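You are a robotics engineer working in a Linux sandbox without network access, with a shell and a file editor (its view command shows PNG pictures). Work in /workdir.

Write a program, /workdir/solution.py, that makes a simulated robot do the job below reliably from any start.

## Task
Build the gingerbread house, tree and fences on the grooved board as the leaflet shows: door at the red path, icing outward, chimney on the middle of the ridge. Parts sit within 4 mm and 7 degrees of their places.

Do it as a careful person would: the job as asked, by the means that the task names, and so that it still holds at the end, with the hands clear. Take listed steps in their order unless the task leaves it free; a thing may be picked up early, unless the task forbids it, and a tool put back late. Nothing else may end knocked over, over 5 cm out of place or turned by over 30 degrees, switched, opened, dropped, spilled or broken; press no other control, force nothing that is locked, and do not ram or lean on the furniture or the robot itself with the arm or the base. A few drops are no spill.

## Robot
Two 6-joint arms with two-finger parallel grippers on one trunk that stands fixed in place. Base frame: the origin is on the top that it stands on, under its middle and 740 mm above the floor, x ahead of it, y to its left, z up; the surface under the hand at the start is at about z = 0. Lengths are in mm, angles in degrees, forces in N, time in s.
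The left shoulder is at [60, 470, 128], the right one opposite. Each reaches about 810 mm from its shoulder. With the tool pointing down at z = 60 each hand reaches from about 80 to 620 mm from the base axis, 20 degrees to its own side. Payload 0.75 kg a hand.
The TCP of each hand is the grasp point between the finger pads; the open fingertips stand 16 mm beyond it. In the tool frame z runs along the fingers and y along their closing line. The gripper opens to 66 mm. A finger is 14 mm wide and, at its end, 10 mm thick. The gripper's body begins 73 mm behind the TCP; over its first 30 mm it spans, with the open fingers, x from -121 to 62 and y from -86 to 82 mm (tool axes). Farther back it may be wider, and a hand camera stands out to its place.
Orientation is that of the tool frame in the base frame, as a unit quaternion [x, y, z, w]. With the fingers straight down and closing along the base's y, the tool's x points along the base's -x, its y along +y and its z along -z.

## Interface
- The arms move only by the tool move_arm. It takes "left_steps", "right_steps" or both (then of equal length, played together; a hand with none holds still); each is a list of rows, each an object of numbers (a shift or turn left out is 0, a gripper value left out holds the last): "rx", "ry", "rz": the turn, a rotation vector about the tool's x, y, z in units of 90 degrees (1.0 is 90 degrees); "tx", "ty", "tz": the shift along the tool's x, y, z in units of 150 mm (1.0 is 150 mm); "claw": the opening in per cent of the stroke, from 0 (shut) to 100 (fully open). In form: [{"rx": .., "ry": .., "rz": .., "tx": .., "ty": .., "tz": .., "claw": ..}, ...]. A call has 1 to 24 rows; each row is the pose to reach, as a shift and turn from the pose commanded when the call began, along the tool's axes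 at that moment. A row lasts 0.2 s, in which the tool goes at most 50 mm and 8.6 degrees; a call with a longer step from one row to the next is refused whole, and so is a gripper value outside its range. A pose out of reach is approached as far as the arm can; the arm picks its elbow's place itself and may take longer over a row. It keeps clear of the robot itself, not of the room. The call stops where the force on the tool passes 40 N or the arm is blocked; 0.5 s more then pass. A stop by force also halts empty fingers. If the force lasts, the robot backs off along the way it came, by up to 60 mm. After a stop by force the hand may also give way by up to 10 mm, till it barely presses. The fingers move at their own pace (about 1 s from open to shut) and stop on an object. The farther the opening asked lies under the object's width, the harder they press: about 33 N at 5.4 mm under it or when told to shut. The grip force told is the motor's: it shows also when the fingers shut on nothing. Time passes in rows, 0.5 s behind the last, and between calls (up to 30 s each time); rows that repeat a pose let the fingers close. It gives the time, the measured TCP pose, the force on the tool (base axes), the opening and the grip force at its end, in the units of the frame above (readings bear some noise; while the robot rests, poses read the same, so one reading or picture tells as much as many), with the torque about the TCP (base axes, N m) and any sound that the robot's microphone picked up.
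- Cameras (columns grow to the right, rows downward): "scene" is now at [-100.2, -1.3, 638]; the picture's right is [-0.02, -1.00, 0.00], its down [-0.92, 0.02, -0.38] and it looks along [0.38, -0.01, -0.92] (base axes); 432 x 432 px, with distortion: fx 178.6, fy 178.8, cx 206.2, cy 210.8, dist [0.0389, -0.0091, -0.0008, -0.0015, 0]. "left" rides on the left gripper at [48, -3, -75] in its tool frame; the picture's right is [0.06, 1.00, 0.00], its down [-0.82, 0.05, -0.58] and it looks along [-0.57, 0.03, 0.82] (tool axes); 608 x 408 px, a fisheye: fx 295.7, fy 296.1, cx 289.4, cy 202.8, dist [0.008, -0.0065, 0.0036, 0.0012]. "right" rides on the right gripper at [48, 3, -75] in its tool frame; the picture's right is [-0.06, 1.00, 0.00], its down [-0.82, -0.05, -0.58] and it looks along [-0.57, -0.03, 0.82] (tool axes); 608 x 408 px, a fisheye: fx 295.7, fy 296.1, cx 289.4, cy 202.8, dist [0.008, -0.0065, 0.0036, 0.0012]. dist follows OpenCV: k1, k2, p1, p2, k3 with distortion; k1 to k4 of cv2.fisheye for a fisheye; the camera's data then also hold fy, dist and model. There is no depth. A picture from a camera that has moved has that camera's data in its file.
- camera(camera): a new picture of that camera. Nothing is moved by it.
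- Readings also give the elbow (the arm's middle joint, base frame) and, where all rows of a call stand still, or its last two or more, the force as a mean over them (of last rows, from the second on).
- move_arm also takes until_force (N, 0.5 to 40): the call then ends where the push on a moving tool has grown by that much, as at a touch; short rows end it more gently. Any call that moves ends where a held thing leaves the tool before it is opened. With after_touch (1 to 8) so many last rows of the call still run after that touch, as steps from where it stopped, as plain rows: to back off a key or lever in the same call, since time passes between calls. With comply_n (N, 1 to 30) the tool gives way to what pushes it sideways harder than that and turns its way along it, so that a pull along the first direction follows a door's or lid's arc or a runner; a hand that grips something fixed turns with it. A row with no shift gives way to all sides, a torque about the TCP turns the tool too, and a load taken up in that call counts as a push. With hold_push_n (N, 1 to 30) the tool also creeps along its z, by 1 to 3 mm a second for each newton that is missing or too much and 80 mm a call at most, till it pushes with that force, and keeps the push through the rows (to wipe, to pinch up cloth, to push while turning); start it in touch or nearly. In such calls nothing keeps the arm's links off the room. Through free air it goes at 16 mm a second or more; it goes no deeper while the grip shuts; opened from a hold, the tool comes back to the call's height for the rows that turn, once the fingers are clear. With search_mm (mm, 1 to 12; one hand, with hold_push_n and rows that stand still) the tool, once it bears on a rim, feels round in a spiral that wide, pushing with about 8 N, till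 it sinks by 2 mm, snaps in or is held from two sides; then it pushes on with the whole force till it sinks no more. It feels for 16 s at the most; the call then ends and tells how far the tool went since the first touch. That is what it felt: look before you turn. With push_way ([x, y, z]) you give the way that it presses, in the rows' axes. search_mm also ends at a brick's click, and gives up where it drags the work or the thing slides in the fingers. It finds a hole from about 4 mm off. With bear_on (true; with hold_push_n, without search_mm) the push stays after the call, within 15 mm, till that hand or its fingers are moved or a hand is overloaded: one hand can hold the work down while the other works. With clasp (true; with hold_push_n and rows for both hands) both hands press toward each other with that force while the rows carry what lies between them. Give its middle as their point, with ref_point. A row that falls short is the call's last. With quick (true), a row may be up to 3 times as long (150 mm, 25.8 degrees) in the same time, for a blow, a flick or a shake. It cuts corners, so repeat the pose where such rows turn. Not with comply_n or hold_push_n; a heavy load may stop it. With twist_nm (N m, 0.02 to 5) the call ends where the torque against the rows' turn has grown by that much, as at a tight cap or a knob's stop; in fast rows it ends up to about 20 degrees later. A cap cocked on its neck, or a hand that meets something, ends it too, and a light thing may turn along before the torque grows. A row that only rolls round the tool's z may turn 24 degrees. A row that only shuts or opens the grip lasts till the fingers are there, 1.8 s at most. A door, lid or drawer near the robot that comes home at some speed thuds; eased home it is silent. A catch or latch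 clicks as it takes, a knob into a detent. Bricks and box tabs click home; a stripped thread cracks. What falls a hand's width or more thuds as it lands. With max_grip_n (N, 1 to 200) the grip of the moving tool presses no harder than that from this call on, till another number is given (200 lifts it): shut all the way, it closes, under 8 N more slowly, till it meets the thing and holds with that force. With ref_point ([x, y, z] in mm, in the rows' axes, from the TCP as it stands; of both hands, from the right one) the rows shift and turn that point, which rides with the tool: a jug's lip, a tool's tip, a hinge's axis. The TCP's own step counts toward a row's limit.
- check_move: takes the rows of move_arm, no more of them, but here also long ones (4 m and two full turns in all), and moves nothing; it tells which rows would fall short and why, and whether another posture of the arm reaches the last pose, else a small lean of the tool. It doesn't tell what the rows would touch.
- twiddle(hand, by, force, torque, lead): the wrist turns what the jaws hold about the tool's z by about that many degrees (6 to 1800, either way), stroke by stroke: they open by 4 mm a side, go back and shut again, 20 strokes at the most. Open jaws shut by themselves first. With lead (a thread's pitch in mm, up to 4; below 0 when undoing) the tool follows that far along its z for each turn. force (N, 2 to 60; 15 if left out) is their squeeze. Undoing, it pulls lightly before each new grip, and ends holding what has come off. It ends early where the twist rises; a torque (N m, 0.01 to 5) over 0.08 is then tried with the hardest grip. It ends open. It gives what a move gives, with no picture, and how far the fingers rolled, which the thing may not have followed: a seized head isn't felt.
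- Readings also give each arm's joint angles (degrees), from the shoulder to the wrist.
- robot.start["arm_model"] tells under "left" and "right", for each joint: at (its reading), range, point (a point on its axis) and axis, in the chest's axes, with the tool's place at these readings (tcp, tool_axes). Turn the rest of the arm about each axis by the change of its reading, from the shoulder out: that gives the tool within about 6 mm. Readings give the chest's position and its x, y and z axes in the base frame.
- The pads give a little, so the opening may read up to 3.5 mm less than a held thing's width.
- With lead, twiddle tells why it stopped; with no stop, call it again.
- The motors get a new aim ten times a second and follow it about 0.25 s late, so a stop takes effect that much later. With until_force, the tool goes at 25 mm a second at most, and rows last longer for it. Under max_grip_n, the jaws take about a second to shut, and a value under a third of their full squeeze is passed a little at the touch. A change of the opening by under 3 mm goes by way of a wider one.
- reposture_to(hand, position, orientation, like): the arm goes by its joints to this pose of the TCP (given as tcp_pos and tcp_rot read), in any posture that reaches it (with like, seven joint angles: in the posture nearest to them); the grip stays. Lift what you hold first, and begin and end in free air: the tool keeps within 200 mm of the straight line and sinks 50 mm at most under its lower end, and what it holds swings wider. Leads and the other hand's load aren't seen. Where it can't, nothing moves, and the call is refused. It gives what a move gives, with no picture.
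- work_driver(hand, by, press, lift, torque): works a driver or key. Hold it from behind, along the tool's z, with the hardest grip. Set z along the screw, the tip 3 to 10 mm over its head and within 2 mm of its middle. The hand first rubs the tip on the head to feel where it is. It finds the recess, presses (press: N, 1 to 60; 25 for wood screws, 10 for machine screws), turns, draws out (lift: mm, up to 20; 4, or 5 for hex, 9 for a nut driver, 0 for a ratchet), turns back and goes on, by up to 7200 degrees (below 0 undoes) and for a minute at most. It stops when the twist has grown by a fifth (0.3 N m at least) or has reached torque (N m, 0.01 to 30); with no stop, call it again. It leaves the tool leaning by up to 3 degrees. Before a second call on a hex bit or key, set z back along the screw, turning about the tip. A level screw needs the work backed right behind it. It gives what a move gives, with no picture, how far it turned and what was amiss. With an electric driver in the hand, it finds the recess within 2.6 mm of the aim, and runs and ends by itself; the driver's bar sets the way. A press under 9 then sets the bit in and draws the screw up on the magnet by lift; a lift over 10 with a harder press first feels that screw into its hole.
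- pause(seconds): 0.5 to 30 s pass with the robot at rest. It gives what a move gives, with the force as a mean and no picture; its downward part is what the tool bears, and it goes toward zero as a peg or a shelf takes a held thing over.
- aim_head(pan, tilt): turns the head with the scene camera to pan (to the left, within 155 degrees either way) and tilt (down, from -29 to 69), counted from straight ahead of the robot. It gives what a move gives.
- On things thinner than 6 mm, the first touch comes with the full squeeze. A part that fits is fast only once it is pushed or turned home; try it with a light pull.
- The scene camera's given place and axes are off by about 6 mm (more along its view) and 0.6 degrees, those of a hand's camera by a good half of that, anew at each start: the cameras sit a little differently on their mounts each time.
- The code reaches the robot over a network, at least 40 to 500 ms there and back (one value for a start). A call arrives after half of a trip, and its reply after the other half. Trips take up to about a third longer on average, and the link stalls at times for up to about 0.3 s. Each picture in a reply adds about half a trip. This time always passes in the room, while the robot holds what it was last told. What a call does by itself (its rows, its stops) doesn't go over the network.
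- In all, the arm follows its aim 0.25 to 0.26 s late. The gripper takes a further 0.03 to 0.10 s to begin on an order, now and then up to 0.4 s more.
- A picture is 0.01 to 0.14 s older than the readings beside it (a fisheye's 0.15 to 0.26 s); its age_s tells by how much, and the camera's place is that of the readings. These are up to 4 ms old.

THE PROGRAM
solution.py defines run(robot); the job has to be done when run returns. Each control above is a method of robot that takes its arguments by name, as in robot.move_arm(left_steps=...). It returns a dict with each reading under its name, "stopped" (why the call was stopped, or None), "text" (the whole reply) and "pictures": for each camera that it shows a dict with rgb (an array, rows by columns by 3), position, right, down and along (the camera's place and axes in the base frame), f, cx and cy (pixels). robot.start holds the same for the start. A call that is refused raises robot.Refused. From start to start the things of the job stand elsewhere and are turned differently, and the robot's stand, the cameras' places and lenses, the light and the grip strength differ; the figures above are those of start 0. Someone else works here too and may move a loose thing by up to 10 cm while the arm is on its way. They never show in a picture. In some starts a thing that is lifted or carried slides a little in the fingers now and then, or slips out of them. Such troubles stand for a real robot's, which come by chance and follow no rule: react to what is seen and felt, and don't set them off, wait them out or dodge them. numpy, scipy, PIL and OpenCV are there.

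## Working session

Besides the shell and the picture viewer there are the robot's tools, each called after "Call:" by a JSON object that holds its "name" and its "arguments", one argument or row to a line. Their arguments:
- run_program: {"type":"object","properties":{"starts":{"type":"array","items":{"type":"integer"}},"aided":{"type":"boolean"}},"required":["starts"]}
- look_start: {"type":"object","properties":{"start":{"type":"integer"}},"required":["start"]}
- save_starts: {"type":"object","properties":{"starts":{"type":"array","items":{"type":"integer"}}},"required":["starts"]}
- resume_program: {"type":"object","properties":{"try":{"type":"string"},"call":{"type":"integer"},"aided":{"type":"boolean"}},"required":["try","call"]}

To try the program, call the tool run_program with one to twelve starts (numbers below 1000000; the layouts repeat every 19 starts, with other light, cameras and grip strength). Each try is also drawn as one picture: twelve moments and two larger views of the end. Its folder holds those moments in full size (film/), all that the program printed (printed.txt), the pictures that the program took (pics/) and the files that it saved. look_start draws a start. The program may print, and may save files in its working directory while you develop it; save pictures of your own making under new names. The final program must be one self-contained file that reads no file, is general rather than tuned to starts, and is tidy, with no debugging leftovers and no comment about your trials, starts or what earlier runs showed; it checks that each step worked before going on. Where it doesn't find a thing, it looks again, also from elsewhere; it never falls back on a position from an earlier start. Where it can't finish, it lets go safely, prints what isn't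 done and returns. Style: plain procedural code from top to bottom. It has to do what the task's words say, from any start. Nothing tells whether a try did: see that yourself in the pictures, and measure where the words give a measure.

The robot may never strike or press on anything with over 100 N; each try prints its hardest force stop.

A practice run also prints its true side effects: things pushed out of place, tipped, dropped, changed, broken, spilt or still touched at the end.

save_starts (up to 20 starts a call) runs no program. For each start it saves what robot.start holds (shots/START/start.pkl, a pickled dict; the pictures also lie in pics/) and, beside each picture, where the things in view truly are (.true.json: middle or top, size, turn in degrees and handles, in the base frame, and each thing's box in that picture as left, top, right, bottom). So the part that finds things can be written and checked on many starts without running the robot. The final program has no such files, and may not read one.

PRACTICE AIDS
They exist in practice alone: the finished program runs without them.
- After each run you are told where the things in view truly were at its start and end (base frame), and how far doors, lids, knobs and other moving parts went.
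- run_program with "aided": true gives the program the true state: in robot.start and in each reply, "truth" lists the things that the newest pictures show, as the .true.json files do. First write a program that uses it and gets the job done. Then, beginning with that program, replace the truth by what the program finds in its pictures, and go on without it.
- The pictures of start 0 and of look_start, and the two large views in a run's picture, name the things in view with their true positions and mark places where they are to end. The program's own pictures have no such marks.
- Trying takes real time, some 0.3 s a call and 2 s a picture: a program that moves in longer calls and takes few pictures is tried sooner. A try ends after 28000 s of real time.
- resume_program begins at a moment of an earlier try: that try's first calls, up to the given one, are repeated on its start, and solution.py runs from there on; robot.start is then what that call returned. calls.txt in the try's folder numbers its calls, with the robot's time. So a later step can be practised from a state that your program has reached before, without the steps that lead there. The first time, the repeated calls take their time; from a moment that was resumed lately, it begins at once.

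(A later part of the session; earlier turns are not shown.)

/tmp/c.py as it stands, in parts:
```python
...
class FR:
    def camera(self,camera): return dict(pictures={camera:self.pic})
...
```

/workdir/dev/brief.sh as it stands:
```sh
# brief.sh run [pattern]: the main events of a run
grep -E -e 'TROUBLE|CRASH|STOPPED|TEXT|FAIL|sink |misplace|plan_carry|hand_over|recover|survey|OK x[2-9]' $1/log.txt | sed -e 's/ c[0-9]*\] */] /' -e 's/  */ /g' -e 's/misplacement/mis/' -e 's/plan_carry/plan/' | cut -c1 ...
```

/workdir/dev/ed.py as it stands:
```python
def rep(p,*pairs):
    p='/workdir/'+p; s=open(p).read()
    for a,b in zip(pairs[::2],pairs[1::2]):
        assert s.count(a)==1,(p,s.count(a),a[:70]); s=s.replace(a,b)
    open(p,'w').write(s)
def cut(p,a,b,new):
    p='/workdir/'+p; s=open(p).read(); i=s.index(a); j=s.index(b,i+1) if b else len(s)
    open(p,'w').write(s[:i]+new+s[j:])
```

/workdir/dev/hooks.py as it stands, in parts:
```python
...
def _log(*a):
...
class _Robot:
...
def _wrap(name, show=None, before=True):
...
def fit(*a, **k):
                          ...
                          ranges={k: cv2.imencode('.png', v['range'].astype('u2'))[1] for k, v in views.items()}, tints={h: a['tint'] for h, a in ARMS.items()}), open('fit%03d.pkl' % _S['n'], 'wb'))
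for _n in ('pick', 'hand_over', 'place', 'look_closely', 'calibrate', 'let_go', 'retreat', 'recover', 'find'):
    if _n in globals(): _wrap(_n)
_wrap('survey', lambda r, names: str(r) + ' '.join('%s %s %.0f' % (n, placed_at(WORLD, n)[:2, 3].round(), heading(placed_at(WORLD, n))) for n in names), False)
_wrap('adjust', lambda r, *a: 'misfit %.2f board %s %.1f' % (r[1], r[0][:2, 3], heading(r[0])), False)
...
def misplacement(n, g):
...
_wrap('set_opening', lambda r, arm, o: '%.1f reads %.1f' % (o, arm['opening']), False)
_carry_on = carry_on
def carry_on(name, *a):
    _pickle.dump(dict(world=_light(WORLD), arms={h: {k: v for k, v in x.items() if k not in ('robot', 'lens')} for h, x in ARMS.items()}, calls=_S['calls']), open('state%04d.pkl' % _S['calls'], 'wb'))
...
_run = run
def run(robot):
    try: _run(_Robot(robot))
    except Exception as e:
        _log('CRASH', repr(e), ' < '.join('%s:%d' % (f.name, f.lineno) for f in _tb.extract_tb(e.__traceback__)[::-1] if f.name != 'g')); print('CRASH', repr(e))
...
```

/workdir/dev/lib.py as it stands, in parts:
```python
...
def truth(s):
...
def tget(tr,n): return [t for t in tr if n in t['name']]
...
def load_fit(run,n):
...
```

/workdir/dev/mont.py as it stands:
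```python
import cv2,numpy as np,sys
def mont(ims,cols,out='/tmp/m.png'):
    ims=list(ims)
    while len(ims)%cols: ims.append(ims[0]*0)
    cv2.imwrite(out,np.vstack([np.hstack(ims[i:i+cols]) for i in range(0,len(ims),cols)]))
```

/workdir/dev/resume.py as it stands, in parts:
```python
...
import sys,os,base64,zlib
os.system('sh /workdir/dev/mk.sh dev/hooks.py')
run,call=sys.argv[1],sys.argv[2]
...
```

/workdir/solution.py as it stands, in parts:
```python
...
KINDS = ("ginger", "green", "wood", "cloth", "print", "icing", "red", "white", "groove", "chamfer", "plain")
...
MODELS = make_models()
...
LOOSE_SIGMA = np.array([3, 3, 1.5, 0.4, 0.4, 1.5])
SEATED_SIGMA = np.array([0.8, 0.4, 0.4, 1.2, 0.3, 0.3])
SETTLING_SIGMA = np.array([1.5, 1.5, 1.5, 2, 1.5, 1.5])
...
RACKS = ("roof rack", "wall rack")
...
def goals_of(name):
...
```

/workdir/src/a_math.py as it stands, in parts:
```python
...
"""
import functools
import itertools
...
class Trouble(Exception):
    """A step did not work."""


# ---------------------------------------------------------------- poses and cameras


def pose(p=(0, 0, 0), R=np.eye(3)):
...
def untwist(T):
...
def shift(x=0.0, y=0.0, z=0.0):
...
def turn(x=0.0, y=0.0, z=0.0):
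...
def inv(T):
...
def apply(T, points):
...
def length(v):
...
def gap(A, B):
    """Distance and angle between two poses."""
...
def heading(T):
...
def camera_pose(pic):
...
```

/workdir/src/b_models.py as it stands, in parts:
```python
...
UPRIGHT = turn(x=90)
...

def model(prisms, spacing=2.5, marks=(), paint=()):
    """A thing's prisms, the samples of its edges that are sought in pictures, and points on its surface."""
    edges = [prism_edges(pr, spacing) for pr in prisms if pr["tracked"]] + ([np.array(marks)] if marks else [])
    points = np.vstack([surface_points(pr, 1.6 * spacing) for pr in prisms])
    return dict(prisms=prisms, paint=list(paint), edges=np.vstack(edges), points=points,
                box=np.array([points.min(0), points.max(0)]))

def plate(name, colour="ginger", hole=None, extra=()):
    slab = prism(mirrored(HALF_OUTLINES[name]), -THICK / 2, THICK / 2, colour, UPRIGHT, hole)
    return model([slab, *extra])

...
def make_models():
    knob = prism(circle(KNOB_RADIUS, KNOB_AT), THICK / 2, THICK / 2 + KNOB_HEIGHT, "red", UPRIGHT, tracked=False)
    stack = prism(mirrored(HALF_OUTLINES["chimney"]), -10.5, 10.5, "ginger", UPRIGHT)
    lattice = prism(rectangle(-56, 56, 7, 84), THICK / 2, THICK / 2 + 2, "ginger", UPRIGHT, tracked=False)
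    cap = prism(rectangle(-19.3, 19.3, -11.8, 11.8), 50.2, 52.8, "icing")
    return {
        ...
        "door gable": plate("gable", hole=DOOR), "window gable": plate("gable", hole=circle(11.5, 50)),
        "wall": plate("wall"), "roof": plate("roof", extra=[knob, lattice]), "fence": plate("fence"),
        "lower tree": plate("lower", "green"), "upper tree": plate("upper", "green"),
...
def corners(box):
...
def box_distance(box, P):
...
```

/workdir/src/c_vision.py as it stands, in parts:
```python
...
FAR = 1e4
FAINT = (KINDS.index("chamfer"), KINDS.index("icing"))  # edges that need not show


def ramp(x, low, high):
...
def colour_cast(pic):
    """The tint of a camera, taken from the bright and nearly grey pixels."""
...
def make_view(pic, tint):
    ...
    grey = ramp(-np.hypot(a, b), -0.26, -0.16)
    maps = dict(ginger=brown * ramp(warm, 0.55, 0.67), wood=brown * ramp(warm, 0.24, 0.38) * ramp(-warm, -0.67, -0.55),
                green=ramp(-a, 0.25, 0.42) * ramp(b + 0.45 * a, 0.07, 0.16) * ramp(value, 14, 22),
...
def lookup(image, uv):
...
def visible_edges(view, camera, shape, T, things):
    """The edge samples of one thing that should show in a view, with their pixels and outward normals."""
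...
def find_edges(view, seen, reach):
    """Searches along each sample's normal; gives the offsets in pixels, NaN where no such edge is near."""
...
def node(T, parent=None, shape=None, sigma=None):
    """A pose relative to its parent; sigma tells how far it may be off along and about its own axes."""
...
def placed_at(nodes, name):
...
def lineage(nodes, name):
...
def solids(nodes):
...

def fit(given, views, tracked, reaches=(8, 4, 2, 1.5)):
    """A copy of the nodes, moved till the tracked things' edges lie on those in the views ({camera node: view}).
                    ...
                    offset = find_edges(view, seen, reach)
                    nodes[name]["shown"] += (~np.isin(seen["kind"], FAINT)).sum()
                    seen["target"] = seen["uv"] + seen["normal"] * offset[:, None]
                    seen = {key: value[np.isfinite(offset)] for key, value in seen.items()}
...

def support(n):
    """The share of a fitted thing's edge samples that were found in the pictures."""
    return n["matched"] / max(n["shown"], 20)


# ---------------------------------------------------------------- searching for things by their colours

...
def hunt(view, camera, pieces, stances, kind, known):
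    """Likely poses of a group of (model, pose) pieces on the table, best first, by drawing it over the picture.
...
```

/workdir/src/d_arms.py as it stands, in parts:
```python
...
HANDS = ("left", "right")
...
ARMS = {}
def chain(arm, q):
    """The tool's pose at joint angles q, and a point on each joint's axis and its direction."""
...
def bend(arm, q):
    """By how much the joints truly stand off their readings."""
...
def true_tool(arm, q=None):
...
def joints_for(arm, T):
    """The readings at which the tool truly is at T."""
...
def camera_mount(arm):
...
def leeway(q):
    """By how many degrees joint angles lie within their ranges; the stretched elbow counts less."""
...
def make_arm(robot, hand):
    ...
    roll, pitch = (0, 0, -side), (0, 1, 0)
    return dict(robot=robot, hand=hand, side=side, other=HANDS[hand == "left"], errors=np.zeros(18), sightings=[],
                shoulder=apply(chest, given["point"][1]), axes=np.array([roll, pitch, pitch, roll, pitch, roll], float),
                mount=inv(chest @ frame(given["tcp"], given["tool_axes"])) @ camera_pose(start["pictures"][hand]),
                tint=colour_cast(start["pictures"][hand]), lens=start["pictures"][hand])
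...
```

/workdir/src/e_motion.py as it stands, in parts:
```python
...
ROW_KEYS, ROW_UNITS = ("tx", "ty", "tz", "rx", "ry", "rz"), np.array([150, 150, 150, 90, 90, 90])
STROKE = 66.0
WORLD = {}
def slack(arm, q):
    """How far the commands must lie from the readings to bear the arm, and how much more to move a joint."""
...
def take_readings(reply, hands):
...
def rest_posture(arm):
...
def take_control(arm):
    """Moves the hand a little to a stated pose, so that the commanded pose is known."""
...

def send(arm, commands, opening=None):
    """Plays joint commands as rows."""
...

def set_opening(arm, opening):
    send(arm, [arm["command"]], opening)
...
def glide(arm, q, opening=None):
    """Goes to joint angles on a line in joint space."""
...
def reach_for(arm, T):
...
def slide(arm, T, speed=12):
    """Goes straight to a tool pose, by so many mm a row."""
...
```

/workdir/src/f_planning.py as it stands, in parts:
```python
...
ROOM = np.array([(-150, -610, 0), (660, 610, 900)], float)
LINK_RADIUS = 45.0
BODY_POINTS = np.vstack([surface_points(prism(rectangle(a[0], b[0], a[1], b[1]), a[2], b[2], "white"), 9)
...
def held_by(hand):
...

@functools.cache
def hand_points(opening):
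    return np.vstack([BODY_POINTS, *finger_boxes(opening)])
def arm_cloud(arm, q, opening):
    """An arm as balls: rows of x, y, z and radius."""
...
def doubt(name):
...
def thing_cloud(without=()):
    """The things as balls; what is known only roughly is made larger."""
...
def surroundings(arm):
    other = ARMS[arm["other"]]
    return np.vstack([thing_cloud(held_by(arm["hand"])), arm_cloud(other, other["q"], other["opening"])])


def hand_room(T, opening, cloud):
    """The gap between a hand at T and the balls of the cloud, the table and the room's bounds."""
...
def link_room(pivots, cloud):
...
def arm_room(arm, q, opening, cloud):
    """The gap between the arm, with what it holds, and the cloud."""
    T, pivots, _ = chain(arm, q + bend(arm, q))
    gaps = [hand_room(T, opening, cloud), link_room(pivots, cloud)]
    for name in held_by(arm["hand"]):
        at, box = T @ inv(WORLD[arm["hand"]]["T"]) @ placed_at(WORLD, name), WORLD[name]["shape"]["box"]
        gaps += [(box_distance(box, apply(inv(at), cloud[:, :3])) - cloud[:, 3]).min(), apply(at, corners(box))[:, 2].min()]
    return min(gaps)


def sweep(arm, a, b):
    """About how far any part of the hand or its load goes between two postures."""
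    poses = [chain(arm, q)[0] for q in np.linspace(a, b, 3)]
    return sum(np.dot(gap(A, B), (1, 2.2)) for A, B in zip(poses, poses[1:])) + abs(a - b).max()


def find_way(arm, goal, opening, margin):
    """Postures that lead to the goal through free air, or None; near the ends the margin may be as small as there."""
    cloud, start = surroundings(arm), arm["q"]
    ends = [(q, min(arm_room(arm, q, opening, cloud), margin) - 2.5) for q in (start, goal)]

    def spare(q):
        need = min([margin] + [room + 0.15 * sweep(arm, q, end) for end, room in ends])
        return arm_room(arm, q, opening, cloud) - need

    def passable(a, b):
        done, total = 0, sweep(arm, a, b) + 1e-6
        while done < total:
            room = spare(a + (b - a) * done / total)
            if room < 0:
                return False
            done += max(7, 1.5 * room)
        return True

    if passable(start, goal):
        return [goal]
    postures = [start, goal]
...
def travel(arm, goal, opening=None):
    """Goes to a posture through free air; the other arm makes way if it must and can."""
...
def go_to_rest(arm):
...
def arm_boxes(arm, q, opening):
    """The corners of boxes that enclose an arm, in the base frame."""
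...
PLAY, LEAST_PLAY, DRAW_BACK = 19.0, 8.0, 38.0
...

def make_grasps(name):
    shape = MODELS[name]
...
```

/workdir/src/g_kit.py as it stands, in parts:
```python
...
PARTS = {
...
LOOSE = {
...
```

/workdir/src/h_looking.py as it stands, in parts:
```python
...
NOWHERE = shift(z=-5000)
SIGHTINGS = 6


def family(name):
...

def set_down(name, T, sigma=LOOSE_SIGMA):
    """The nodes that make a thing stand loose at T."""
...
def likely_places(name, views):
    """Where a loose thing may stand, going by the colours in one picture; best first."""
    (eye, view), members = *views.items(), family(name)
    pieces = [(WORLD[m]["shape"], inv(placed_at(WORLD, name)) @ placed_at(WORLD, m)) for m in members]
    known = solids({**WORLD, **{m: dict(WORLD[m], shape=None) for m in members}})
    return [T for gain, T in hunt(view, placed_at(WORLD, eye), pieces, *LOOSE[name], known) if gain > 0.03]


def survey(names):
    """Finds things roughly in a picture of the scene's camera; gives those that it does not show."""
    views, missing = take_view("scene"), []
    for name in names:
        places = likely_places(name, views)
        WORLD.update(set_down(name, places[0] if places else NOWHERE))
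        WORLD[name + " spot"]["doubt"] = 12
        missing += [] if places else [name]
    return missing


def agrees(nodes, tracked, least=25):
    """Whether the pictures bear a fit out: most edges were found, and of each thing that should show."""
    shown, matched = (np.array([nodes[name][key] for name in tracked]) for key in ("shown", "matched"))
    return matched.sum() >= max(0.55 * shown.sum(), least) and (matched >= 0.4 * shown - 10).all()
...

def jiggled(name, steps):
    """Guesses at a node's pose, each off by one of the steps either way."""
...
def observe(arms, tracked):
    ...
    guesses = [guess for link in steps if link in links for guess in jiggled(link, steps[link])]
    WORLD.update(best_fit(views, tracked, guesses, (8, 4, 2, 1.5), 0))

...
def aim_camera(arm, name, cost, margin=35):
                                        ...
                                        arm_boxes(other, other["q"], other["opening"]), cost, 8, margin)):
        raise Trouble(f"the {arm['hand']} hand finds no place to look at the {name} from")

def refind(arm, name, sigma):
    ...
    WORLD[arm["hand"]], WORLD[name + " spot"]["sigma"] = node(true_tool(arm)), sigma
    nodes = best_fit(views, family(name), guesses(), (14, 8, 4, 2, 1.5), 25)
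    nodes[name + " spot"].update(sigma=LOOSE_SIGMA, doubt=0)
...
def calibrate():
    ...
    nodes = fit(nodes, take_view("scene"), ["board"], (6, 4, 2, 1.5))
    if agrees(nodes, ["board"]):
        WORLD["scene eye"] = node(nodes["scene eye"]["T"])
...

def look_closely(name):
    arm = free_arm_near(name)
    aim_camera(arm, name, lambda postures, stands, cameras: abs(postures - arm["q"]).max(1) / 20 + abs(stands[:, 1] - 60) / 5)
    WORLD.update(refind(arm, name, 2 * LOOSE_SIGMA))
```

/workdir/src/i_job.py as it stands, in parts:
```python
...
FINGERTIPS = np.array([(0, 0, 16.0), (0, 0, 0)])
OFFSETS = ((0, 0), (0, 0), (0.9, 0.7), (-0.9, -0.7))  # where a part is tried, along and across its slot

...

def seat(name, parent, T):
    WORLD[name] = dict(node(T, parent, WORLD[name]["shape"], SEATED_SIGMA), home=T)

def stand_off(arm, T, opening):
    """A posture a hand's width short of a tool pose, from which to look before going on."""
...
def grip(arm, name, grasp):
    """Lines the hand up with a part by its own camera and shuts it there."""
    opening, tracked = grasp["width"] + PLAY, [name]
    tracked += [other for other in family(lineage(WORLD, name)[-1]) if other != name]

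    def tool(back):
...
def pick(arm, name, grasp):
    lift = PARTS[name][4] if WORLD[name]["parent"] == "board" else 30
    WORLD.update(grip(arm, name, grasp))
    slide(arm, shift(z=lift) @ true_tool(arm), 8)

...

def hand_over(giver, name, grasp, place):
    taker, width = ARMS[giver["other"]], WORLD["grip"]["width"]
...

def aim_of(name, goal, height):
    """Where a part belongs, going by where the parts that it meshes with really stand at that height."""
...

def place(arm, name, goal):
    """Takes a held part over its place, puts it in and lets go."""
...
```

View /tmp/m.png

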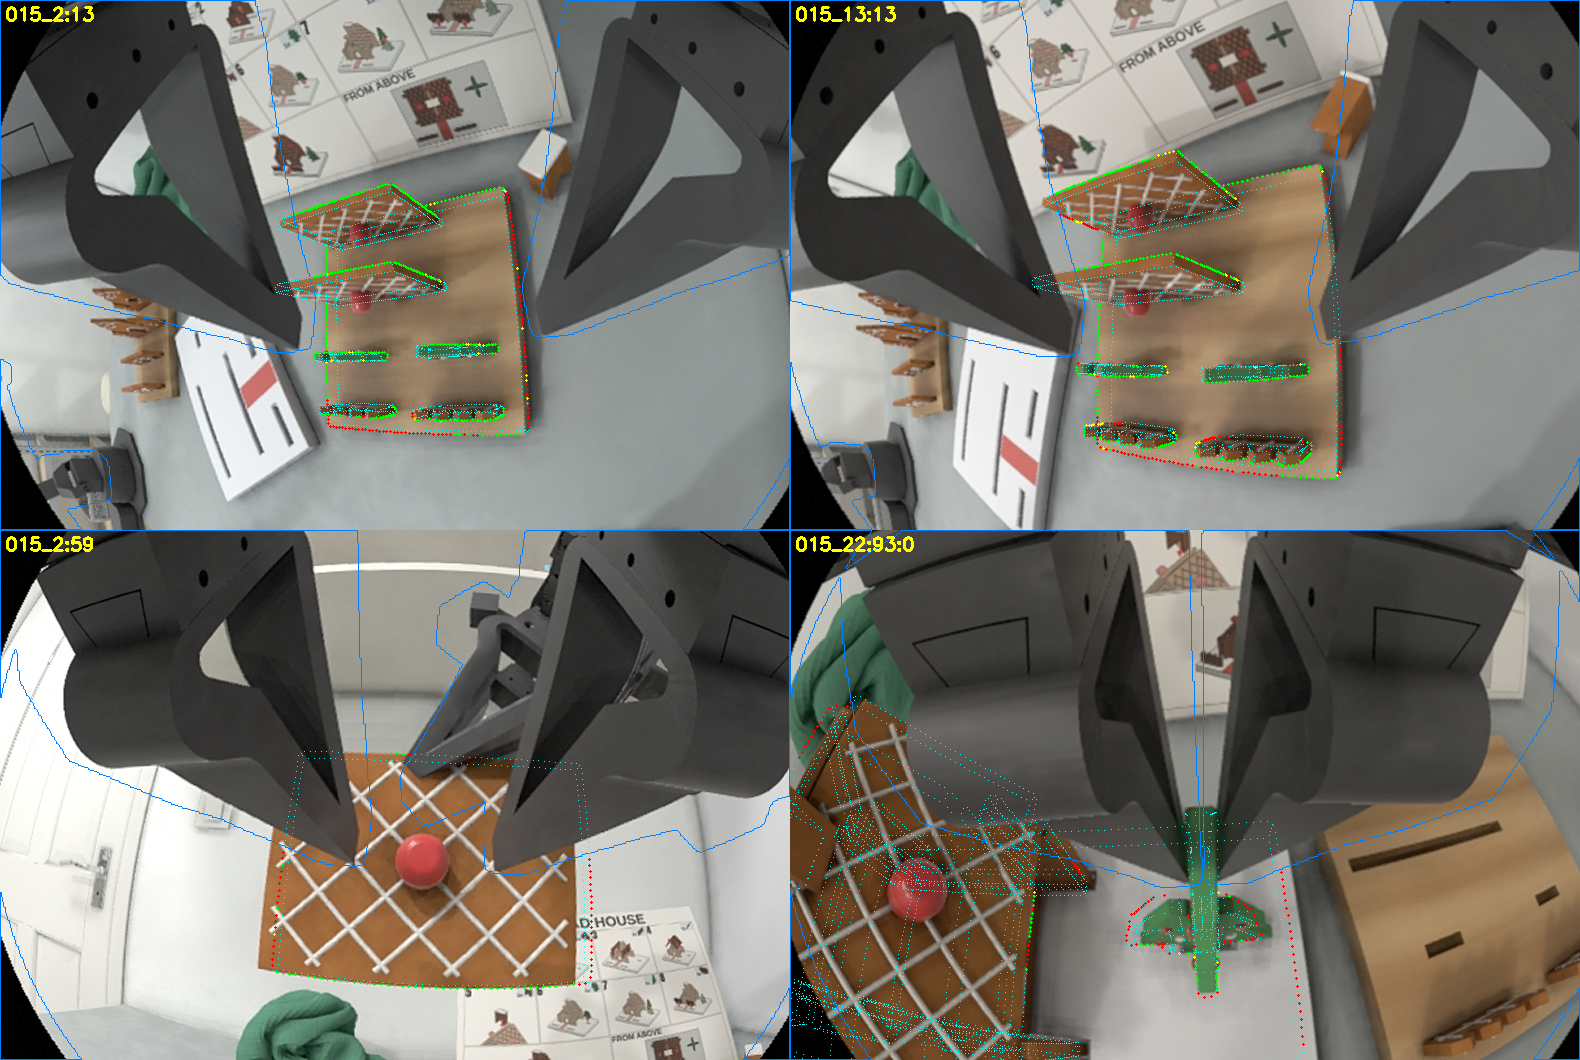

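```bash
cd /workdir && cat > /tmp/b.py <<'EOF'
exec(open('/workdir/dev/lib.py').read())
for r,n in (('015_start2',13),('015_start13',13),('015_start8',13),('015_start9',13),('015_start2',14),('015_start13',14)):
    d=load_fit('runs/'+r,n); v=list(d['views'].values())[0]; k=d['tracked'][0]
    a=fit(d['after'],d['views'],d['tracked'],(2,1.5))
    w=v['maps']['wood'].copy(); v['maps']['wood']=np.minimum(w+v['maps']['ginger'],1)
    b=fit(d['after'],d['views'],d['tracked'],(2,1.5))
    print(r,k,a[k]['matched'],a[k]['shown'],'->',b[k]['matched'],b[k]['shown'], untwist(inv(placed_at(a,k))@placed_at(b,k)))
    c=list(d['views'])[0]; se=visible_edges(v,placed_at(b,c),b[k]['shape'],placed_at(b,k),solids(b)); o=find_edges(v,se,1.5); bad=np.flatnonzero(np.isnan(o))
    for i in bad[::max(1,len(bad)//3)][:3]:
        print('    ',se['P'][i],[lookup(v['rgb'],(se['uv'][i]+se['normal'][i]*s)[None,None])[0,0].round().astype(int).tolist() for s in (-4,-2.5,-1,1,2.5,4)])
EOF
python3 /tmp/b.py
```

```text
015_start2 roof rack 67 160 -> 67 160 [-0.  0. -0. -0. -0.  0.]
     [ -96.98 -105.      0.  ] [[162, 137, 106], [159, 135, 105], [156, 135, 108], [129, 123, 113], [124, 128, 126], [126, 132, 131]]
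     [  24.24 -105.      0.  ] [[154, 128, 98], [155, 129, 99], [153, 131, 105], [118, 114, 105], [111, 115, 113], [117, 122, 122]]
     [100.   6. -18.] [[129, 103, 74], [82, 63, 43], [60, 50, 38], [37, 35, 31], [32, 33, 31], [41, 43, 41]]
015_start13 roof rack 64 136 -> 64 136 [-0.  0. -0. -0. -0.  0.]
     [ -96.98 -105.      0.  ] [[166, 135, 102], [163, 133, 100], [158, 134, 106], [144, 136, 126], [140, 141, 138], [140, 143, 141]]
     [   8.08 -105.      0.  ] [[160, 131, 99], [162, 132, 99], [157, 131, 103], [119, 111, 99], [113, 114, 111], [119, 121, 118]]
     [100. -62. -18.] [[123, 95, 67], [84, 64, 44], [55, 44, 32], [37, 33, 28], [31, 31, 28], [33, 34, 32]]
015_start8 roof rack 70 129 -> 68 129 [ 0.03 -0.    0.02 -0.01  0.01  0.01]
     [ -96.98 -105.      0.  ] [[166, 120, 83], [190, 150, 109], [195, 162, 122], [169, 157, 136], [164, 163, 152], [166, 168, 159]]
     [  -4.04 -105.      0.  ] [[191, 152, 111], [188, 149, 109], [185, 151, 116], [143, 129, 113], [138, 134, 127], [142, 142, 135]]
     [100. -50. -18.] [[152, 118, 84], [94, 70, 47], [67, 53, 39], [44, 38, 32], [35, 32, 29], [38, 37, 33]]
015_start9 roof rack 70 135 -> 70 135 [ 0.  0. -0. -0. -0. -0.]
     [ -96.98 -105.      0.  ] [[179, 147, 111], [176, 145, 110], [168, 142, 114], [149, 141, 129], [143, 146, 140], [147, 151, 147]]
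     [ -16.16 -105.      0.  ] [[165, 133, 100], [166, 133, 100], [163, 134, 105], [136, 126, 113], [128, 128, 122], [129, 131, 127]]
     [100. -50. -18.] [[130, 100, 71], [96, 74, 52], [66, 52, 38], [41, 36, 29], [28, 26, 22], [34, 32, 32]]
015_start2 wall rack 124 131 -> 124 131 [0. 0. 0. 0. 0. 0.]
     [-85.  70. -18.] [[105, 80, 53], [96, 77, 55], [87, 73, 56], [60, 58, 51], [61, 63, 59], [70, 71, 68]]
     [-85.  62. -18.] [[116, 90, 60], [100, 80, 58], [90, 76, 59], [66, 63, 56], [69, 70, 66], [75, 76, 73]]
     [-85.  14. -18.] [[141, 112, 77], [110, 87, 60], [96, 80, 62], [95, 94, 88], [99, 101, 98], [106, 109, 106]]
015_start13 wall rack 116 123 -> 116 123 [-0.  0. -0. -0.  0.  0.]
     [-85.  98. -18.] [[172, 129, 84], [172, 131, 86], [159, 123, 84], [127, 106, 83], [110, 101, 89], [107, 105, 99]]
     [-85.  90. -18.] [[175, 131, 86], [176, 134, 89], [159, 123, 84], [120, 101, 79], [107, 100, 90], [105, 103, 98]]
     [-85.  82. -18.] [[180, 136, 90], [180, 136, 91], [164, 127, 87], [127, 105, 81], [110, 100, 89], [104, 101, 95]]
```

```bash
cd /workdir && cat > /tmp/e.py <<'EOF'
exec(open('/workdir/dev/ed.py').read())
rep('src/c_vision.py','wood=brown * ramp(warm, 0.24, 0.38)','wood=brown * ramp(warm, 0.17, 0.3)')
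rep('src/b_models.py',
'''def model(prisms, spacing=2.5, marks=(), paint=()):
    """A thing's prisms, the samples of its edges that are sought in pictures, and points on its surface."""
''','''def model(prisms, spacing=2.5, marks=(), paint=(), trim=()):
    """A thing's prisms, the samples of its edges that are sought in pictures, and points on its surface.

    Paint only gives a colour, and trim only hides what lies behind it.
    """
''',
'return dict(prisms=prisms, paint','return dict(prisms=[*prisms, *trim], paint',
'''def plate(name, colour="ginger", hole=None, extra=()):''','''def plate(name, colour="ginger", hole=None, extra=(), trim=()):''',
'return model([slab, *extra])','return model([slab, *extra], trim=trim)',
'"ginger", UPRIGHT, tracked=False)\n    cap','"ginger", UPRIGHT)\n    cap',
'extra=[knob, lattice])','extra=[knob], trim=[lattice])')
cut('src/e_motion.py','def send(','def set_opening','''def rows_between(arm, a, b):
    """Joint commands that lead from a to b in steps that a row can take."""
    distance, angle = gap(chain(arm, a)[0], chain(arm, b)[0])
    if distance < 46 and angle < 8:
        return [b]
    return rows_between(arm, a, (a + b) / 2) + rows_between(arm, (a + b) / 2, b)


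def send(arm, commands, opening=None):
    """Plays joint commands as rows."""
    steps = [q for a, b in zip([arm["command"], *commands], commands) for q in rows_between(arm, a, b)]
    claw = {} if opening is None else {"claw": float(np.clip(100 * opening / STROKE, 0, 100))}
    for first in range(0, len(steps), 24):
        back, batch = inv(chain(arm, arm["command"])[0]), steps[first:first + 24]
        rows = [dict(zip(ROW_KEYS, (untwist(back @ chain(arm, q)[0]) / ROW_UNITS).tolist()), **claw) for q in batch]
        reply = arm["robot"].move_arm(**{arm["hand"] + "_steps": rows})
        take_readings(reply, [arm["hand"]])
        arm["command"] = batch[-1]
        if reply["stopped"] or "out of reach" in reply["text"]:
            arm["command"] = arm["q"] + (0 if reply["stopped"] else slack(arm, arm["q"])[0])
            raise Trouble(f"the {arm['hand']} arm was stopped: {reply['stopped'] or 'out of reach'}")


''')
cut('src/f_planning.py','def find_way(','    def passable','''def find_way(arm, goal, opening, margin):
    """Postures that lead to the goal through free air, or None; near the ends the margin may be as small as there."""
    start, other = arm["q"], ARMS[arm["other"]]
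    clouds, margins = (thing_cloud(held_by(arm["hand"])), arm_cloud(other, other["q"], other["opening"])), (margin, ARM_GAP)

    def rooms(q):
        return np.array([arm_room(arm, q, opening, cloud) for cloud in clouds])

    ends = [(q, np.minimum(rooms(q), margins) - 2.5) for q in (start, goal)]
    if ends[1][1][1] < 3:
        return None

    def spare(q):
        return (rooms(q) - np.min([margins] + [room + 0.15 * sweep(arm, q, end) for end, room in ends], 0)).min()

''')
rep('src/f_planning.py','LINK_RADIUS = 45.0','LINK_RADIUS, ARM_GAP = 45.0, 28.0',
'''    gaps = [hand_room(T, opening, cloud), link_room(pivots, cloud)]
    for name in held_by(arm["hand"]):
        at, box = T @ inv(WORLD[arm["hand"]]["T"]) @ placed_at(WORLD, name), WORLD[name]["shape"]["box"]
        gaps += [(box_distance(box, apply(inv(at), cloud[:, :3])) - cloud[:, 3]).min(), apply(at, corners(box))[:, 2].min()]
    return min(gaps)
''','''    gaps = [hand_room(T, opening, cloud), link_room(pivots, cloud)]
    for name in held_by(arm["hand"]):
        at, box = T @ inv(WORLD[arm["hand"]]["T"]) @ placed_at(WORLD, name), WORLD[name]["shape"]["box"]
        gaps.append((box_distance(box, apply(inv(at), cloud[:, :3])) - cloud[:, 3]).min())
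    return min(gaps)


def bounds_room(arm, q, opening):
    """The gap between the arm, with what it holds, and the table and the room's bounds."""
    T, pivots, _ = chain(arm, q + bend(arm, q))
    loads = [apply(T @ inv(WORLD[arm["hand"]]["T"]) @ placed_at(WORLD, name), corners(WORLD[name]["shape"]["box"]))
             for name in held_by(arm["hand"])]
    return min([hand_bounds(T, opening), link_bounds(pivots)] + [load[:, 2].min() for load in loads])
''')
EOF
echo skip
```

```text
skip
```

```bash
cd /workdir && python3 - <<'EOF'
s=open('/tmp/e.py').read(); s=s[:s.index("cut('src/f_planning.py'")]
exec(s)
rep('src/f_planning.py','LINK_RADIUS = 45.0','LINK_RADIUS, ARM_GAP = 45.0, 9.0',
'''    return np.vstack([thing_cloud(held_by(arm["hand"])), arm_cloud(other, other["q"], other["opening"])])
''','''    balls = arm_cloud(other, other["q"], other["opening"]) + (0, 0, 0, ARM_GAP)
    return np.vstack([thing_cloud(held_by(arm["hand"])), balls])
''',
'''    if passable(start, goal):
''','''    if ends[1][1] < -ARM_GAP:
        return None
    if passable(start, goal):
''')
cut('src/h_looking.py','def agrees(','def jiggled','''def agrees(nodes, tracked, share):
    """Whether that share of the edges was found: of a part that is named first, and of the rest."""
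    counts = np.array([(nodes[name]["matched"], nodes[name]["shown"]) for name in tracked])
    return all(group[:, 0].sum() + 8 >= share * group[:, 1].sum() for group in np.split(counts, [tracked[0] in PARTS]))


def best_fit(views, tracked, guesses, reaches, least):
    """Fits from the present poses and, unless that is borne out well, from each guess at some of them."""
    def matched(nodes):
        return sum(nodes[name]["matched"] for name in tracked)

    for name, n in WORLD.items():
        if name.endswith(" spot"):
            n["T"] = shift(*n["T"][:2, 3]) @ turn(z=heading(n["T"]))
        n["T"] = n.get("home", n["T"])
    best = fit(WORLD, views, tracked, reaches)
    for guess in guesses:
        if agrees(best, tracked, 0.8) and matched(best) >= least:
            break
        nodes = fit({**WORLD, **guess}, views, tracked, WIDE_SEARCH)
        best = nodes if matched(nodes) > matched(best) + 8 else best
    if not agrees(best, tracked, 0.6) or matched(best) < least:
        raise Trouble(f"the pictures don't show the {tracked[0]} where it should be")
    return best


''')
rep('src/h_looking.py','SIGHTINGS = 6\n','SIGHTINGS = 6\nNEAR_SEARCH, WIDE_SEARCH = (8, 4, 2, 1.5), (15, 8, 4, 2, 1.5)  # pixels, in each round of a fit\n',
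'best_fit(views, tracked, guesses, (8, 4, 2, 1.5), 0)','best_fit(views, tracked, [{}] + guesses, NEAR_SEARCH, 0)',
'guesses(), (14, 8, 4, 2, 1.5), 25)','guesses(), WIDE_SEARCH, 25)',
'if agrees(nodes, ["board"]):','if agrees(nodes, ["board"], 0.55) and nodes["board"]["matched"] > 25:')
rep('src/c_vision.py','def fit(given, views, tracked, reaches=(8, 4, 2, 1.5)):','def fit(given, views, tracked, reaches):',
'''def support(n):
    """The share of a fitted thing's edge samples that were found in the pictures."""
    return n["matched"] / max(n["shown"], 20)


''','')
EOF
cat > /tmp/b.py <<'EOF'
exec(open('/workdir/dev/lib.py').read())
for r,n in (('015_start2',13),('015_start13',13),('015_start8',13),('015_start9',13),('015_start2',59),('015_start22',93),('015_start22',94),('015_start22',96),('015_start13',53),('015_start9',57),('015_start9',58)):
    d=load_fit('runs/'+r,n); WORLD.clear(); WORLD.update(d['before']); tr=d['tracked']
    links = {link for name in tr for link in lineage(WORLD, name)}
    oth=[h for h in HANDS if WORLD[h]['sigma'] is not None]
    steps = {**{h: STRAYS for h in oth}, "grip": SLIDES, **{thing + " spot": SHOVES for thing in LOOSE}}
    guesses = [guess for link in steps if link in links for guess in jiggled(link, steps[link])]
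    t=time.time()
    try:
        b=best_fit(d['views'],tr,[{}]+guesses,WIDE_SEARCH if n==13 else NEAR_SEARCH,0)
        print(r,n,'%.0fs'%(time.time()-t),[(b[k]['matched'].item() if b[k]['matched'] else 0,int(b[k]['shown'])) for k in tr],{k:untwist(inv(WORLD[k]['T'])@b[k]['T']).round(1).tolist() for k in ('grip',*oth) if k in b})
    except Trouble as e: print(r,n,e)
EOF
python3 /tmp/b.py
```

```text
015_start2 13 1s [(110, 161), (63, 63), (74, 79), (29, 31), (32, 32), (27, 28), (38, 41)] {}
015_start13 13 0s [(105, 136), (59, 62), (80, 96), (31, 32), (32, 33), (34, 45), (42, 56)] {}
015_start8 13 0s [(104, 129), (61, 62), (77, 82), (23, 23), (32, 39), (39, 47), (41, 56)] {}
015_start9 13 0s [(101, 136), (48, 54), (63, 74), (50, 50), (56, 56), (32, 45), (42, 57)] {}
015_start2 59 0s [(94, 96)] {'grip': [4.4, 0.1, -2.6, -0.3, 0.1, -0.3], 'right': [1.9, 1.2, -1.2, -0.1, -0.0, -0.1]}
015_start22 93 1s [(62, 84), (71, 71), (52, 20), (0, 0), (5, 7), (0, 0), (0, 30), (72, 72), (2, 4), (44, 55)] {'grip': [-0.1, 0.1, 2.7, 0.0, -0.3, -0.0], 'left': [0.8, 1.1, 0.9, -0.1, -0.3, 0.2]}
015_start22 94 1s [(65, 77), (49, 74), (56, 26), (0, 0), (2, 9), (2, 2), (28, 30), (67, 68), (1, 4), (26, 55)] {'grip': [-1.4, 0.1, 1.8, 0.2, -0.2, -0.2], 'left': [-1.3, 2.4, -0.0, -0.1, -0.1, 0.2]}
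015_start22 96 1s [(70, 85), (91, 92), (17, 19), (0, 0), (4, 4), (4, 4), (0, 30), (56, 60), (1, 4), (38, 47)] {'right': [1.5, 0.5, -2.2, -0.0, -0.0, 0.1]}
015_start13 53 the pictures don't show the first roof where it should be
015_start9 57 1s [(32, 57), (77, 82), (20, 28), (0, 0), (17, 30), (0, 0), (31, 42)] {'left': [0.0, 0.0, 0.0, 0.0, 0.0, 0.0]}
015_start9 58 the pictures don't show the first roof where it should be
```

```bash
cd /workdir && python3 - <<'EOF'
exec(open('/workdir/dev/lib.py').read())
for s in range(19):
    tr=truth(s); c=tget(tr,'chimney') or tget(json.load(open(f'/workdir/shots/{s}/pics/000_right.true.json'))['things'],'chimney')
    print(s,[(t['centre'],t['yaw'],t['tilt']) for t in c],[t['name'] for t in tr if not any(w in t['name'] for w in ('ginger','rack','board','tree'))])
EOF
```

```text
0 [([356.0, -421.0, 12.0], -152.0, 89)] ['green staff t-shirt']
1 [([405.0, -470.0, 19.0], 60.0, 89)] ['green staff t-shirt']
2 [([480.0, -434.0, 27.0], 137.0, 0)] ['green staff t-shirt']
3 [([366.0, -477.0, 27.0], -90.0, 0)] ['green staff t-shirt']
4 [([342.0, -460.0, 19.0], -59.0, 89)] ['green staff t-shirt']
5 [([465.0, -349.0, 27.0], 74.0, 0)] ['green staff t-shirt']
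6 [([405.0, -462.0, 27.0], -158.0, 0)] ['green staff t-shirt']
7 [([388.0, -463.0, 27.0], -21.0, 0)] ['green staff t-shirt']
8 [([315.0, -425.0, 12.0], 25.0, 89)] ['green staff t-shirt']
9 [([393.0, -426.0, 27.0], 76.0, 0)] ['green staff t-shirt']
10 [([363.0, -438.0, 12.0], 24.0, 89)] ['green staff t-shirt']
11 [([406.0, -375.0, 27.0], 25.0, 0)] ['green staff t-shirt']
12 [([339.0, -497.0, 27.0], -97.0, 0)] ['green staff t-shirt']
13 [([458.0, -438.0, 19.0], 138.0, 89)] ['green staff t-shirt']
14 [([457.0, -444.0, 27.0], -43.0, 0)] ['green staff t-shirt']
15 [([418.0, -375.0, 27.0], -85.0, 0)] ['green staff t-shirt']
16 [([483.0, -355.0, 27.0], -95.0, 0)] ['green staff t-shirt']
17 [([363.0, -395.0, 27.0], -168.0, 0)] ['green staff t-shirt']
18 [([288.0, -472.0, 27.0], 39.0, 0)] ['green staff t-shirt']
```

```bash
cd /workdir && cat > /tmp/e.py <<'EOF'
exec(open('/workdir/dev/ed.py').read())
rep('src/c_vision.py',
'''FAINT = (KINDS.index("chamfer"), KINDS.index("icing"))  # edges that need not show
''','''DARK = np.log(32)  # an edge whose inner side is darker need not show
''',
'''                    nodes[name]["shown"] += (~np.isin(seen["kind"], FAINT)).sum()
''','''                    lit = lookup(view["maps"]["light"], (seen["uv"] - 1.5 * seen["normal"])[None])[0] > DARK
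                    faint = (seen["kind"] == KINDS.index("icing")) | ~lit
                    nodes[name]["shown"] += ((seen["kind"] != KINDS.index("chamfer")) & ~(faint & np.isnan(offset))).sum()
''')
rep('src/e_motion.py','''    claw = {} if opening is None else {"claw": float(np.clip(100 * opening / STROKE, 0, 100))}
''','''    claw = {} if opening is None else {"claw": float(np.clip(100 * opening / STROKE, 0, 100))}
    arm["shut"] = arm["shut"] if opening is None else opening == 0
''')
rep('src/d_arms.py','errors=np.zeros(18), sightings=[],\n                shoulder=apply(chest, given["point"][1]),','errors=np.zeros(18), sightings=[],\n                shut=False, shoulder=apply(chest, given["point"][1]),\n               ')
cut('src/h_looking.py','def survey(','def agrees','''def survey(names):
    """Finds things roughly in a picture of the scene's camera; what it does not show to have moved keeps its pose."""
    for arm in ARMS.values():
        go_to_rest(arm)
    views = take_view("scene")
    for name in names:
        places, middle = likely_places(name, views), WORLD[name]["shape"]["box"].mean(0)
        moved = all(length(apply(T, middle) - apply(placed_at(WORLD, name), middle)) > 20 for T in places[:3])
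        if places and (moved or doubt(name) == ROUGH):
            WORLD.update(set_down(name, places[0]))
            WORLD[name + " spot"]["doubt"] = ROUGH


''')
rep('src/h_looking.py','SIGHTINGS = 6\n','''ROUGH, STALE = 12, 1  # the doubt in a thing's place, in mm, if it was seen only from afar, or before a trouble
SIGHTINGS = 6
SEARCH_SPOTS = ((450, -380), (400, 0), (420, 350), (250, -300), (220, 250), (550, -130), (550, 170))
''','''def set_down(name, T, sigma=LOOSE_SIGMA):''','''def company(name, base):
    """A part and the family of the thing that it stands on or goes to."""
    return [name] + [other for other in family(base) if other != name]


def set_down(name, T, sigma=LOOSE_SIGMA):''',
'''    return [T for gain, T in hunt(view, placed_at(WORLD, eye), pieces, *LOOSE[name], known) if gain > 0.03]
''','''    found = hunt(view, placed_at(WORLD, eye), pieces, *LOOSE[name], known)
    return [T for gain, T in found if gain > max(0.03, found[0][0] / 2)]
''')
cut('src/h_looking.py','def look_closely',None,'''def look_closely(name):
    arm, nearest = free_arm_near(name), 250 if doubt(name) == ROUGH else 0

    def cost(postures, stands, cameras):
        return np.where(stands[:, 2] > nearest, abs(postures - arm["q"]).max(1) / 20 + abs(stands[:, 1] - 60) / 5, np.inf)

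    if not holder():
        go_to_rest(ARMS[arm["other"]])
    aim_camera(arm, name, cost)
    WORLD.update(refind(arm, name, 2 * LOOSE_SIGMA))


def find(name):
    """Fits a loose thing from near by: where it is believed to be, or else wherever a search of the table shows it."""
    def places():
        yield placed_at(WORLD, name)
        survey([name])
        yield placed_at(WORLD, name)
        yield from (shift(*spot) @ LOOSE[name][0][0] for spot in SEARCH_SPOTS)

    for T in places():
        if T[2, 3] > -100:
            known = doubt(name) == STALE
            WORLD.update(set_down(name, T))
            WORLD[name + " spot"]["doubt"] = STALE if known else ROUGH
            try:
                look_closely(name)
                if gap(T, placed_at(WORLD, name))[0] > 40 or name in PARTS:
                    look_closely(name)
                return
            except Unseen:
                WORLD.update(set_down(name, NOWHERE))
    raise Trouble(f"the {name} is nowhere to be seen")
''')
rep('src/h_looking.py','raise Trouble(f"the pictures','raise Unseen(f"the pictures',
'''raise Trouble(f"the {arm['hand']} hand finds no place''','''raise Unseen(f"the {arm['hand']} hand finds no place''')
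rep('src/a_math.py','''    """A step did not work."""
''','''    """A step did not work."""


class Unseen(Trouble):
    """A thing was not seen where it was sought."""
''')
rep('src/i_job.py','''    opening, tracked = grasp["width"] + PLAY, [name]
    tracked += [other for other in family(lineage(WORLD, name)[-1]) if other != name]
''','''    opening, tracked = grasp["width"] + PLAY, company(name, lineage(WORLD, name)[-1])
''','''    lift = PARTS[name][4] if WORLD[name]["parent"] == "board" else 30
''','''    lift = PARTS[name][4] if WORLD[name]["parent"] == "board" else 30
    go_to_rest(ARMS[arm["other"]])
''')
cut('src/i_job.py','def hand_over','def aim_of','''def check_grip(arm, name):
    """Lets the free hand look how a part sits in the fingers."""
    other = ARMS[arm["other"]]
    choices = viewpoints(other, WORLD, [name], arm["hand"], surroundings(other), arm_boxes(arm, arm["q"], arm["opening"]),
                         facing_cost(other, placed_at(WORLD, name)), 8)
    observe([other, arm] if move_to_view(other, choices) else [arm], [name])


def hand_over(giver, name, grasp, place):
    taker, width = ARMS[giver["other"]], WORLD["grip"]["width"]
    go_to_rest(taker)
    travel(giver, reach_for(giver, place @ inv(in_hand(name))))
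    check_grip(giver, name)
    WORLD.update(grip(taker, name, grasp))
    let_go(giver, width)
    go_to_rest(giver)


''')
cut('src/i_job.py','def place(',None,'''def confirm(arms, name):
    """Looks how a part has come to rest on the board."""
    observe(arms, company(name, "board"))
    if WORLD[name]["matched"] >= 15:
        WORLD[name].update(home=WORLD[name]["T"], sigma=SEATED_SIGMA)


def place(arm, name, goal):
    """Takes a held part over its place, puts it in and lets go."""
    def tool():
        return shift(z=PARTS[name][4]) @ aim_of(name, goal, 0) @ inv(in_hand(name))

    go_to_rest(ARMS[arm["other"]])
    travel(arm, stand_off(arm, tool(), arm["opening"]))
    arms = watch_place(arm, name, goal)
    observe(arms, company(name, "board"))
    travel(arm, reach_for(arm, tool()))
    observe(arms, company(name, "board"))
    if not any(insert(arms, name, goal) for _ in range(3)):
        raise Trouble(f"the {name} does not go into its place")
    T, width = inv(placed_at(WORLD, "board")) @ placed_at(WORLD, name), WORLD.pop("grip")["width"]
    WORLD[name] = dict(node(T, "board", WORLD[name]["shape"], SETTLING_SIGMA), goal=goal)
    let_go(arm, width)
    confirm(arms[::-1], name)


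def is_home(name):
    if "goal" not in WORLD[name] or "home" not in WORLD[name]:
        return False
    distance, angle = misplacement(name, WORLD[name]["goal"])
    return distance < 3 and angle < 5


def check_on(name):
    """Looks at a part on the board or in a rack from up to three sides; if none shows it, it is lost."""
    arm, base, used = free_arm_near(name), WORLD[name]["parent"], []
    go_to_rest(ARMS[arm["other"]])

    def cost(postures, stands, cameras):
        fresh = length(cameras[:, None, :3, 3] - np.reshape(used, (-1, 3))).min(1, initial=np.inf) > 120
        return np.where(fresh, facing_cost(arm, placed_at(WORLD, name))(postures, stands, cameras), np.inf)

    for _ in range(3):
        with contextlib.suppress(Unseen):
            aim_camera(arm, name, cost)
            used.append((true_tool(arm) @ camera_mount(arm))[:3, 3])
            confirm([arm], name)
        if "home" in WORLD[name]:
            return
    WORLD.update(set_down(name, NOWHERE))


def carry_on(name):
    """Takes the next step that brings a part to its place."""
    arm, goals, base = holder(), goals_of(name), WORLD[name]["parent"]
    if doubt("board"):
        return find("board")
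    if base == name + " spot" and (doubt(name) or placed_at(WORLD, name)[2, 3] < -100):
        return find(name)
    if base in RACKS and doubt(base):
        return find(base)
    if base in ("board", *RACKS) and "home" not in WORLD[name]:
        return check_on(name)
    holding = arm and (arm["hand"], dict(T=inv(in_hand(name)), width=WORLD["grip"]["width"], cost=0, least=0.5))
    plan = plan_carry(name, make_grasps(PARTS[name][0]), [placed_at(WORLD, "board") @ goal for goal in goals],
                      PARTS[name][4], holding)
    if not arm:
        pick(ARMS[plan["hand"]], name, plan["grasp"])
    elif "goal" in plan:
        place(arm, name, goals[plan["goal"]])
    else:
        hand_over(arm, name, plan["taken"], plan["meeting"])


def build_in(name):
    for _ in range(14):
        if is_home(name):
            return
        carry_on(name)
    raise Trouble(f"the {name} does not get to its place")


# ---------------------------------------------------------------- the job


def set_up(robot):
    SCENE.update(robot=robot, tint=colour_cast(robot.start["pictures"]["scene"]))
    WORLD["scene eye"] = node(camera_pose(robot.start["pictures"]["scene"]))
    shapes = {**{name: name for name in LOOSE}, **{name: part[0] for name, part in PARTS.items()}}
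    for name, kind in shapes.items():
        WORLD[name] = node(NOWHERE, None, MODELS[kind])
        WORLD.update(set_down(name, NOWHERE))
    for name, (_, rack, at, *_) in PARTS.items():
        if rack:
            WORLD[name] = dict(node(shift(*at), rack, WORLD[name]["shape"], SEATED_SIGMA), home=shift(*at))
    for hand in HANDS:
        ARMS[hand] = make_arm(robot, hand)
    take_readings(robot.start, HANDS)
    for arm in ARMS.values():
        take_control(arm)
        glide(arm, rest_posture(arm))


def get_bearings(_):
    survey(LOOSE)
    if placed_at(WORLD, "board")[2, 3] < -100:
        find("board")
    calibrate()
    survey(RACKS)
    for rack in RACKS:
        find(rack)
    survey(("heap", "leaflet", "chimney"))


def unseat(name):
    """Takes it as open again where exactly a part stands in its slot."""
    WORLD[name].pop("home", None)
    WORLD[name]["sigma"] = 2 * SETTLING_SIGMA


def clear_hands():
    """Gets both arms out of tight spots and back to rest."""
    for arm in sorted(ARMS.values(), key=lambda arm: arm is holder()):
        if arm["shut"] and arm is not holder():
            set_opening(arm, arm["opening"] + LEAST_PLAY)
        retreat(arm)
        take_control(arm)
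    for arm in sorted(ARMS.values(), key=lambda arm: arm is holder()):
        go_to_rest(arm)


def recover(name):
    """Gets the hands clear after a trouble, and looks where things are now."""
    if holder():
        set_opening(holder(), 0)
        if holder()["opening"] < WORLD["grip"]["opening"] - 3:
            del WORLD["grip"]
            WORLD.update(set_down(name, NOWHERE))
    clear_hands()
    for thing in LOOSE:
        if WORLD[thing]["parent"] == thing + " spot":
            WORLD[thing + " spot"]["doubt"] = max(doubt(thing), STALE)
    survey([thing for thing in LOOSE if WORLD[thing]["parent"] == thing + " spot"])
    if holder():
        check_grip(holder(), name)
    elif name in PARTS and WORLD[name]["parent"] in ("board", *RACKS):
        unseat(name)


def persist(step, name):
    """Runs a step, and after a trouble anew, a few times."""
    for attempt in range(ATTEMPTS):
        try:
            if attempt:
                recover(name)
            return step(name)
        except (Trouble, SCENE["robot"].Refused) as trouble:
            print(trouble)
    raise Trouble(f"giving up after {ATTEMPTS} attempts")


def inspect(_):
    """Looks at the finished work with each hand; what does not show where it belongs is no longer taken as home."""
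    counts = dict.fromkeys(PARTS, 0)
    for arm in ARMS.values():
        go_to_rest(ARMS[arm["other"]])
        aim_camera(arm, "board", lambda postures, stands, cameras: abs(stands[:, 1] - 46) / 5 + abs(stands[:, 2] - 360) / 20)
        WORLD.update(refind(arm, "board", LOOSE_SIGMA))
        counts = {name: count + np.array([WORLD[name]["matched"], WORLD[name]["shown"]]) for name, count in counts.items()}
    for name, (matched, shown) in counts.items():
        if matched + 5 < 0.6 * shown:
            unseat(name)


def give_up():
    """Sets down what is held on a free spot of the table and gets the hands clear."""
    clear_hands()
    arm = holder()
    if arm:
        name = held_by(arm["hand"])[0]
        T = true_tool(arm)
        T = shift(z=2 - apply(placed_at(WORLD, name), WORLD[name]["shape"]["points"])[:, 2].min()) @ T
        tools = [shift(x, y) @ shift(*-T[:2, 3]) @ T for x in range(150, 500, 40) for y in range(-500, 501, 40)]
        cloud = thing_cloud([name])
        T = max((T for T in tools if leeway(joints_for(arm, T)) > 5), key=lambda T: length(cloud[:, :2] - T[:2, 3]).min())
        travel(arm, stand_off(arm, T, arm["opening"]))
        slide(arm, T, 8)
        WORLD[name] = node(placed_at(WORLD, name), None, WORLD[name]["shape"])
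        let_go(arm, WORLD.pop("grip")["width"])
        go_to_rest(arm)


def run(robot):
    try:
        set_up(robot)
        persist(get_bearings, "board")
        for _ in range(3):
            for name in PARTS:
                persist(build_in, name)
            persist(inspect, "board")
            if all(map(is_home, PARTS)):
                break
        persist(lambda _: [go_to_rest(arm) for arm in ARMS.values()], "board")
    except (Trouble, robot.Refused) as trouble:
        print(trouble)
        with contextlib.suppress(Trouble, robot.Refused):
            give_up()
    undone = [name for name in PARTS if not is_home(name)]
    print("Not done: " + ", ".join(undone) if undone else "All parts are in their places.")
''')
cut('src/i_job.py','def seat(','def stand_off','')
rep('src/i_job.py','OFFSETS = ','ATTEMPTS = 6\nOFFSETS = ')
rep('src/a_math.py','import functools','import contextlib\nimport functools')
rep('src/f_planning.py','def make_grasps(name):','@functools.cache\ndef make_grasps(name):')
rep('src/h_looking.py','''    (eye, view), members = *views.items(), family(name)
''','''    (eye, view), members = *views.items(), family(name)
    if name not in LOOSE:
        raise Trouble(f"the {name} is lost")
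''')
rep('dev/hooks.py',"'retreat', 'recover', 'find'):","'retreat', 'recover', 'find', 'check_on', 'check_grip', 'inspect', 'give_up', 'unseat'):",
"""_wrap('survey', lambda r, names: str(r) + ""","""_wrap('survey', lambda r, names: """,
"""    try: _run(_Robot(robot))
""","""    try: _run(_Robot(robot)); _S['r'] = robot.camera(camera='scene'); _S.setdefault('truths', []).append((_S['calls'] + 1, _S['r'].get('truth')))
""",
"""_carry_on = carry_on
""","""def print(*a, _p=print, **k):
    if 'file' in k: return _p(*a, **k)
    _log('PRINT', *a, *([' < '.join(f.name for f in _tb.extract_tb(a[0].__traceback__)[::-1] if f.name not in ('g', 'call', '_answer'))] if isinstance(a[0], Exception) else []))
    if not isinstance(a[0], Exception): _p(*a)
_carry_on = carry_on
""")
EOF
python3 /tmp/e.py && sed -i 's/TROUBLE|CRASH/PRINT|CRASH/' dev/brief.sh && sh dev/mk.sh dev/hooks.py && python3 -c "
import ast;ast.parse(open('solution.py').read())" && sed -n '/^def make_arm/,/^def adjust/p' src/d_arms.py
```

```text
def make_arm(robot, hand):
    start, side = robot.start, 1 if hand == "left" else -1
    given, chest = start["arm_model"][hand], frame(start["chest position"], start["chest axes"])
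    roll, pitch = (0, 0, -side), (0, 1, 0)
    return dict(robot=robot, hand=hand, side=side, other=HANDS[hand == "left"], errors=np.zeros(18), sightings=[],
                shut=False, shoulder=apply(chest, given["point"][1]),
                axes=np.array([roll, pitch, pitch, roll, pitch, roll], float),
                mount=inv(chest @ frame(given["tcp"], given["tool_axes"])) @ camera_pose(start["pictures"][hand]),
                tint=colour_cast(start["pictures"][hand]), lens=start["pictures"][hand])


def adjust(arms, board):
```

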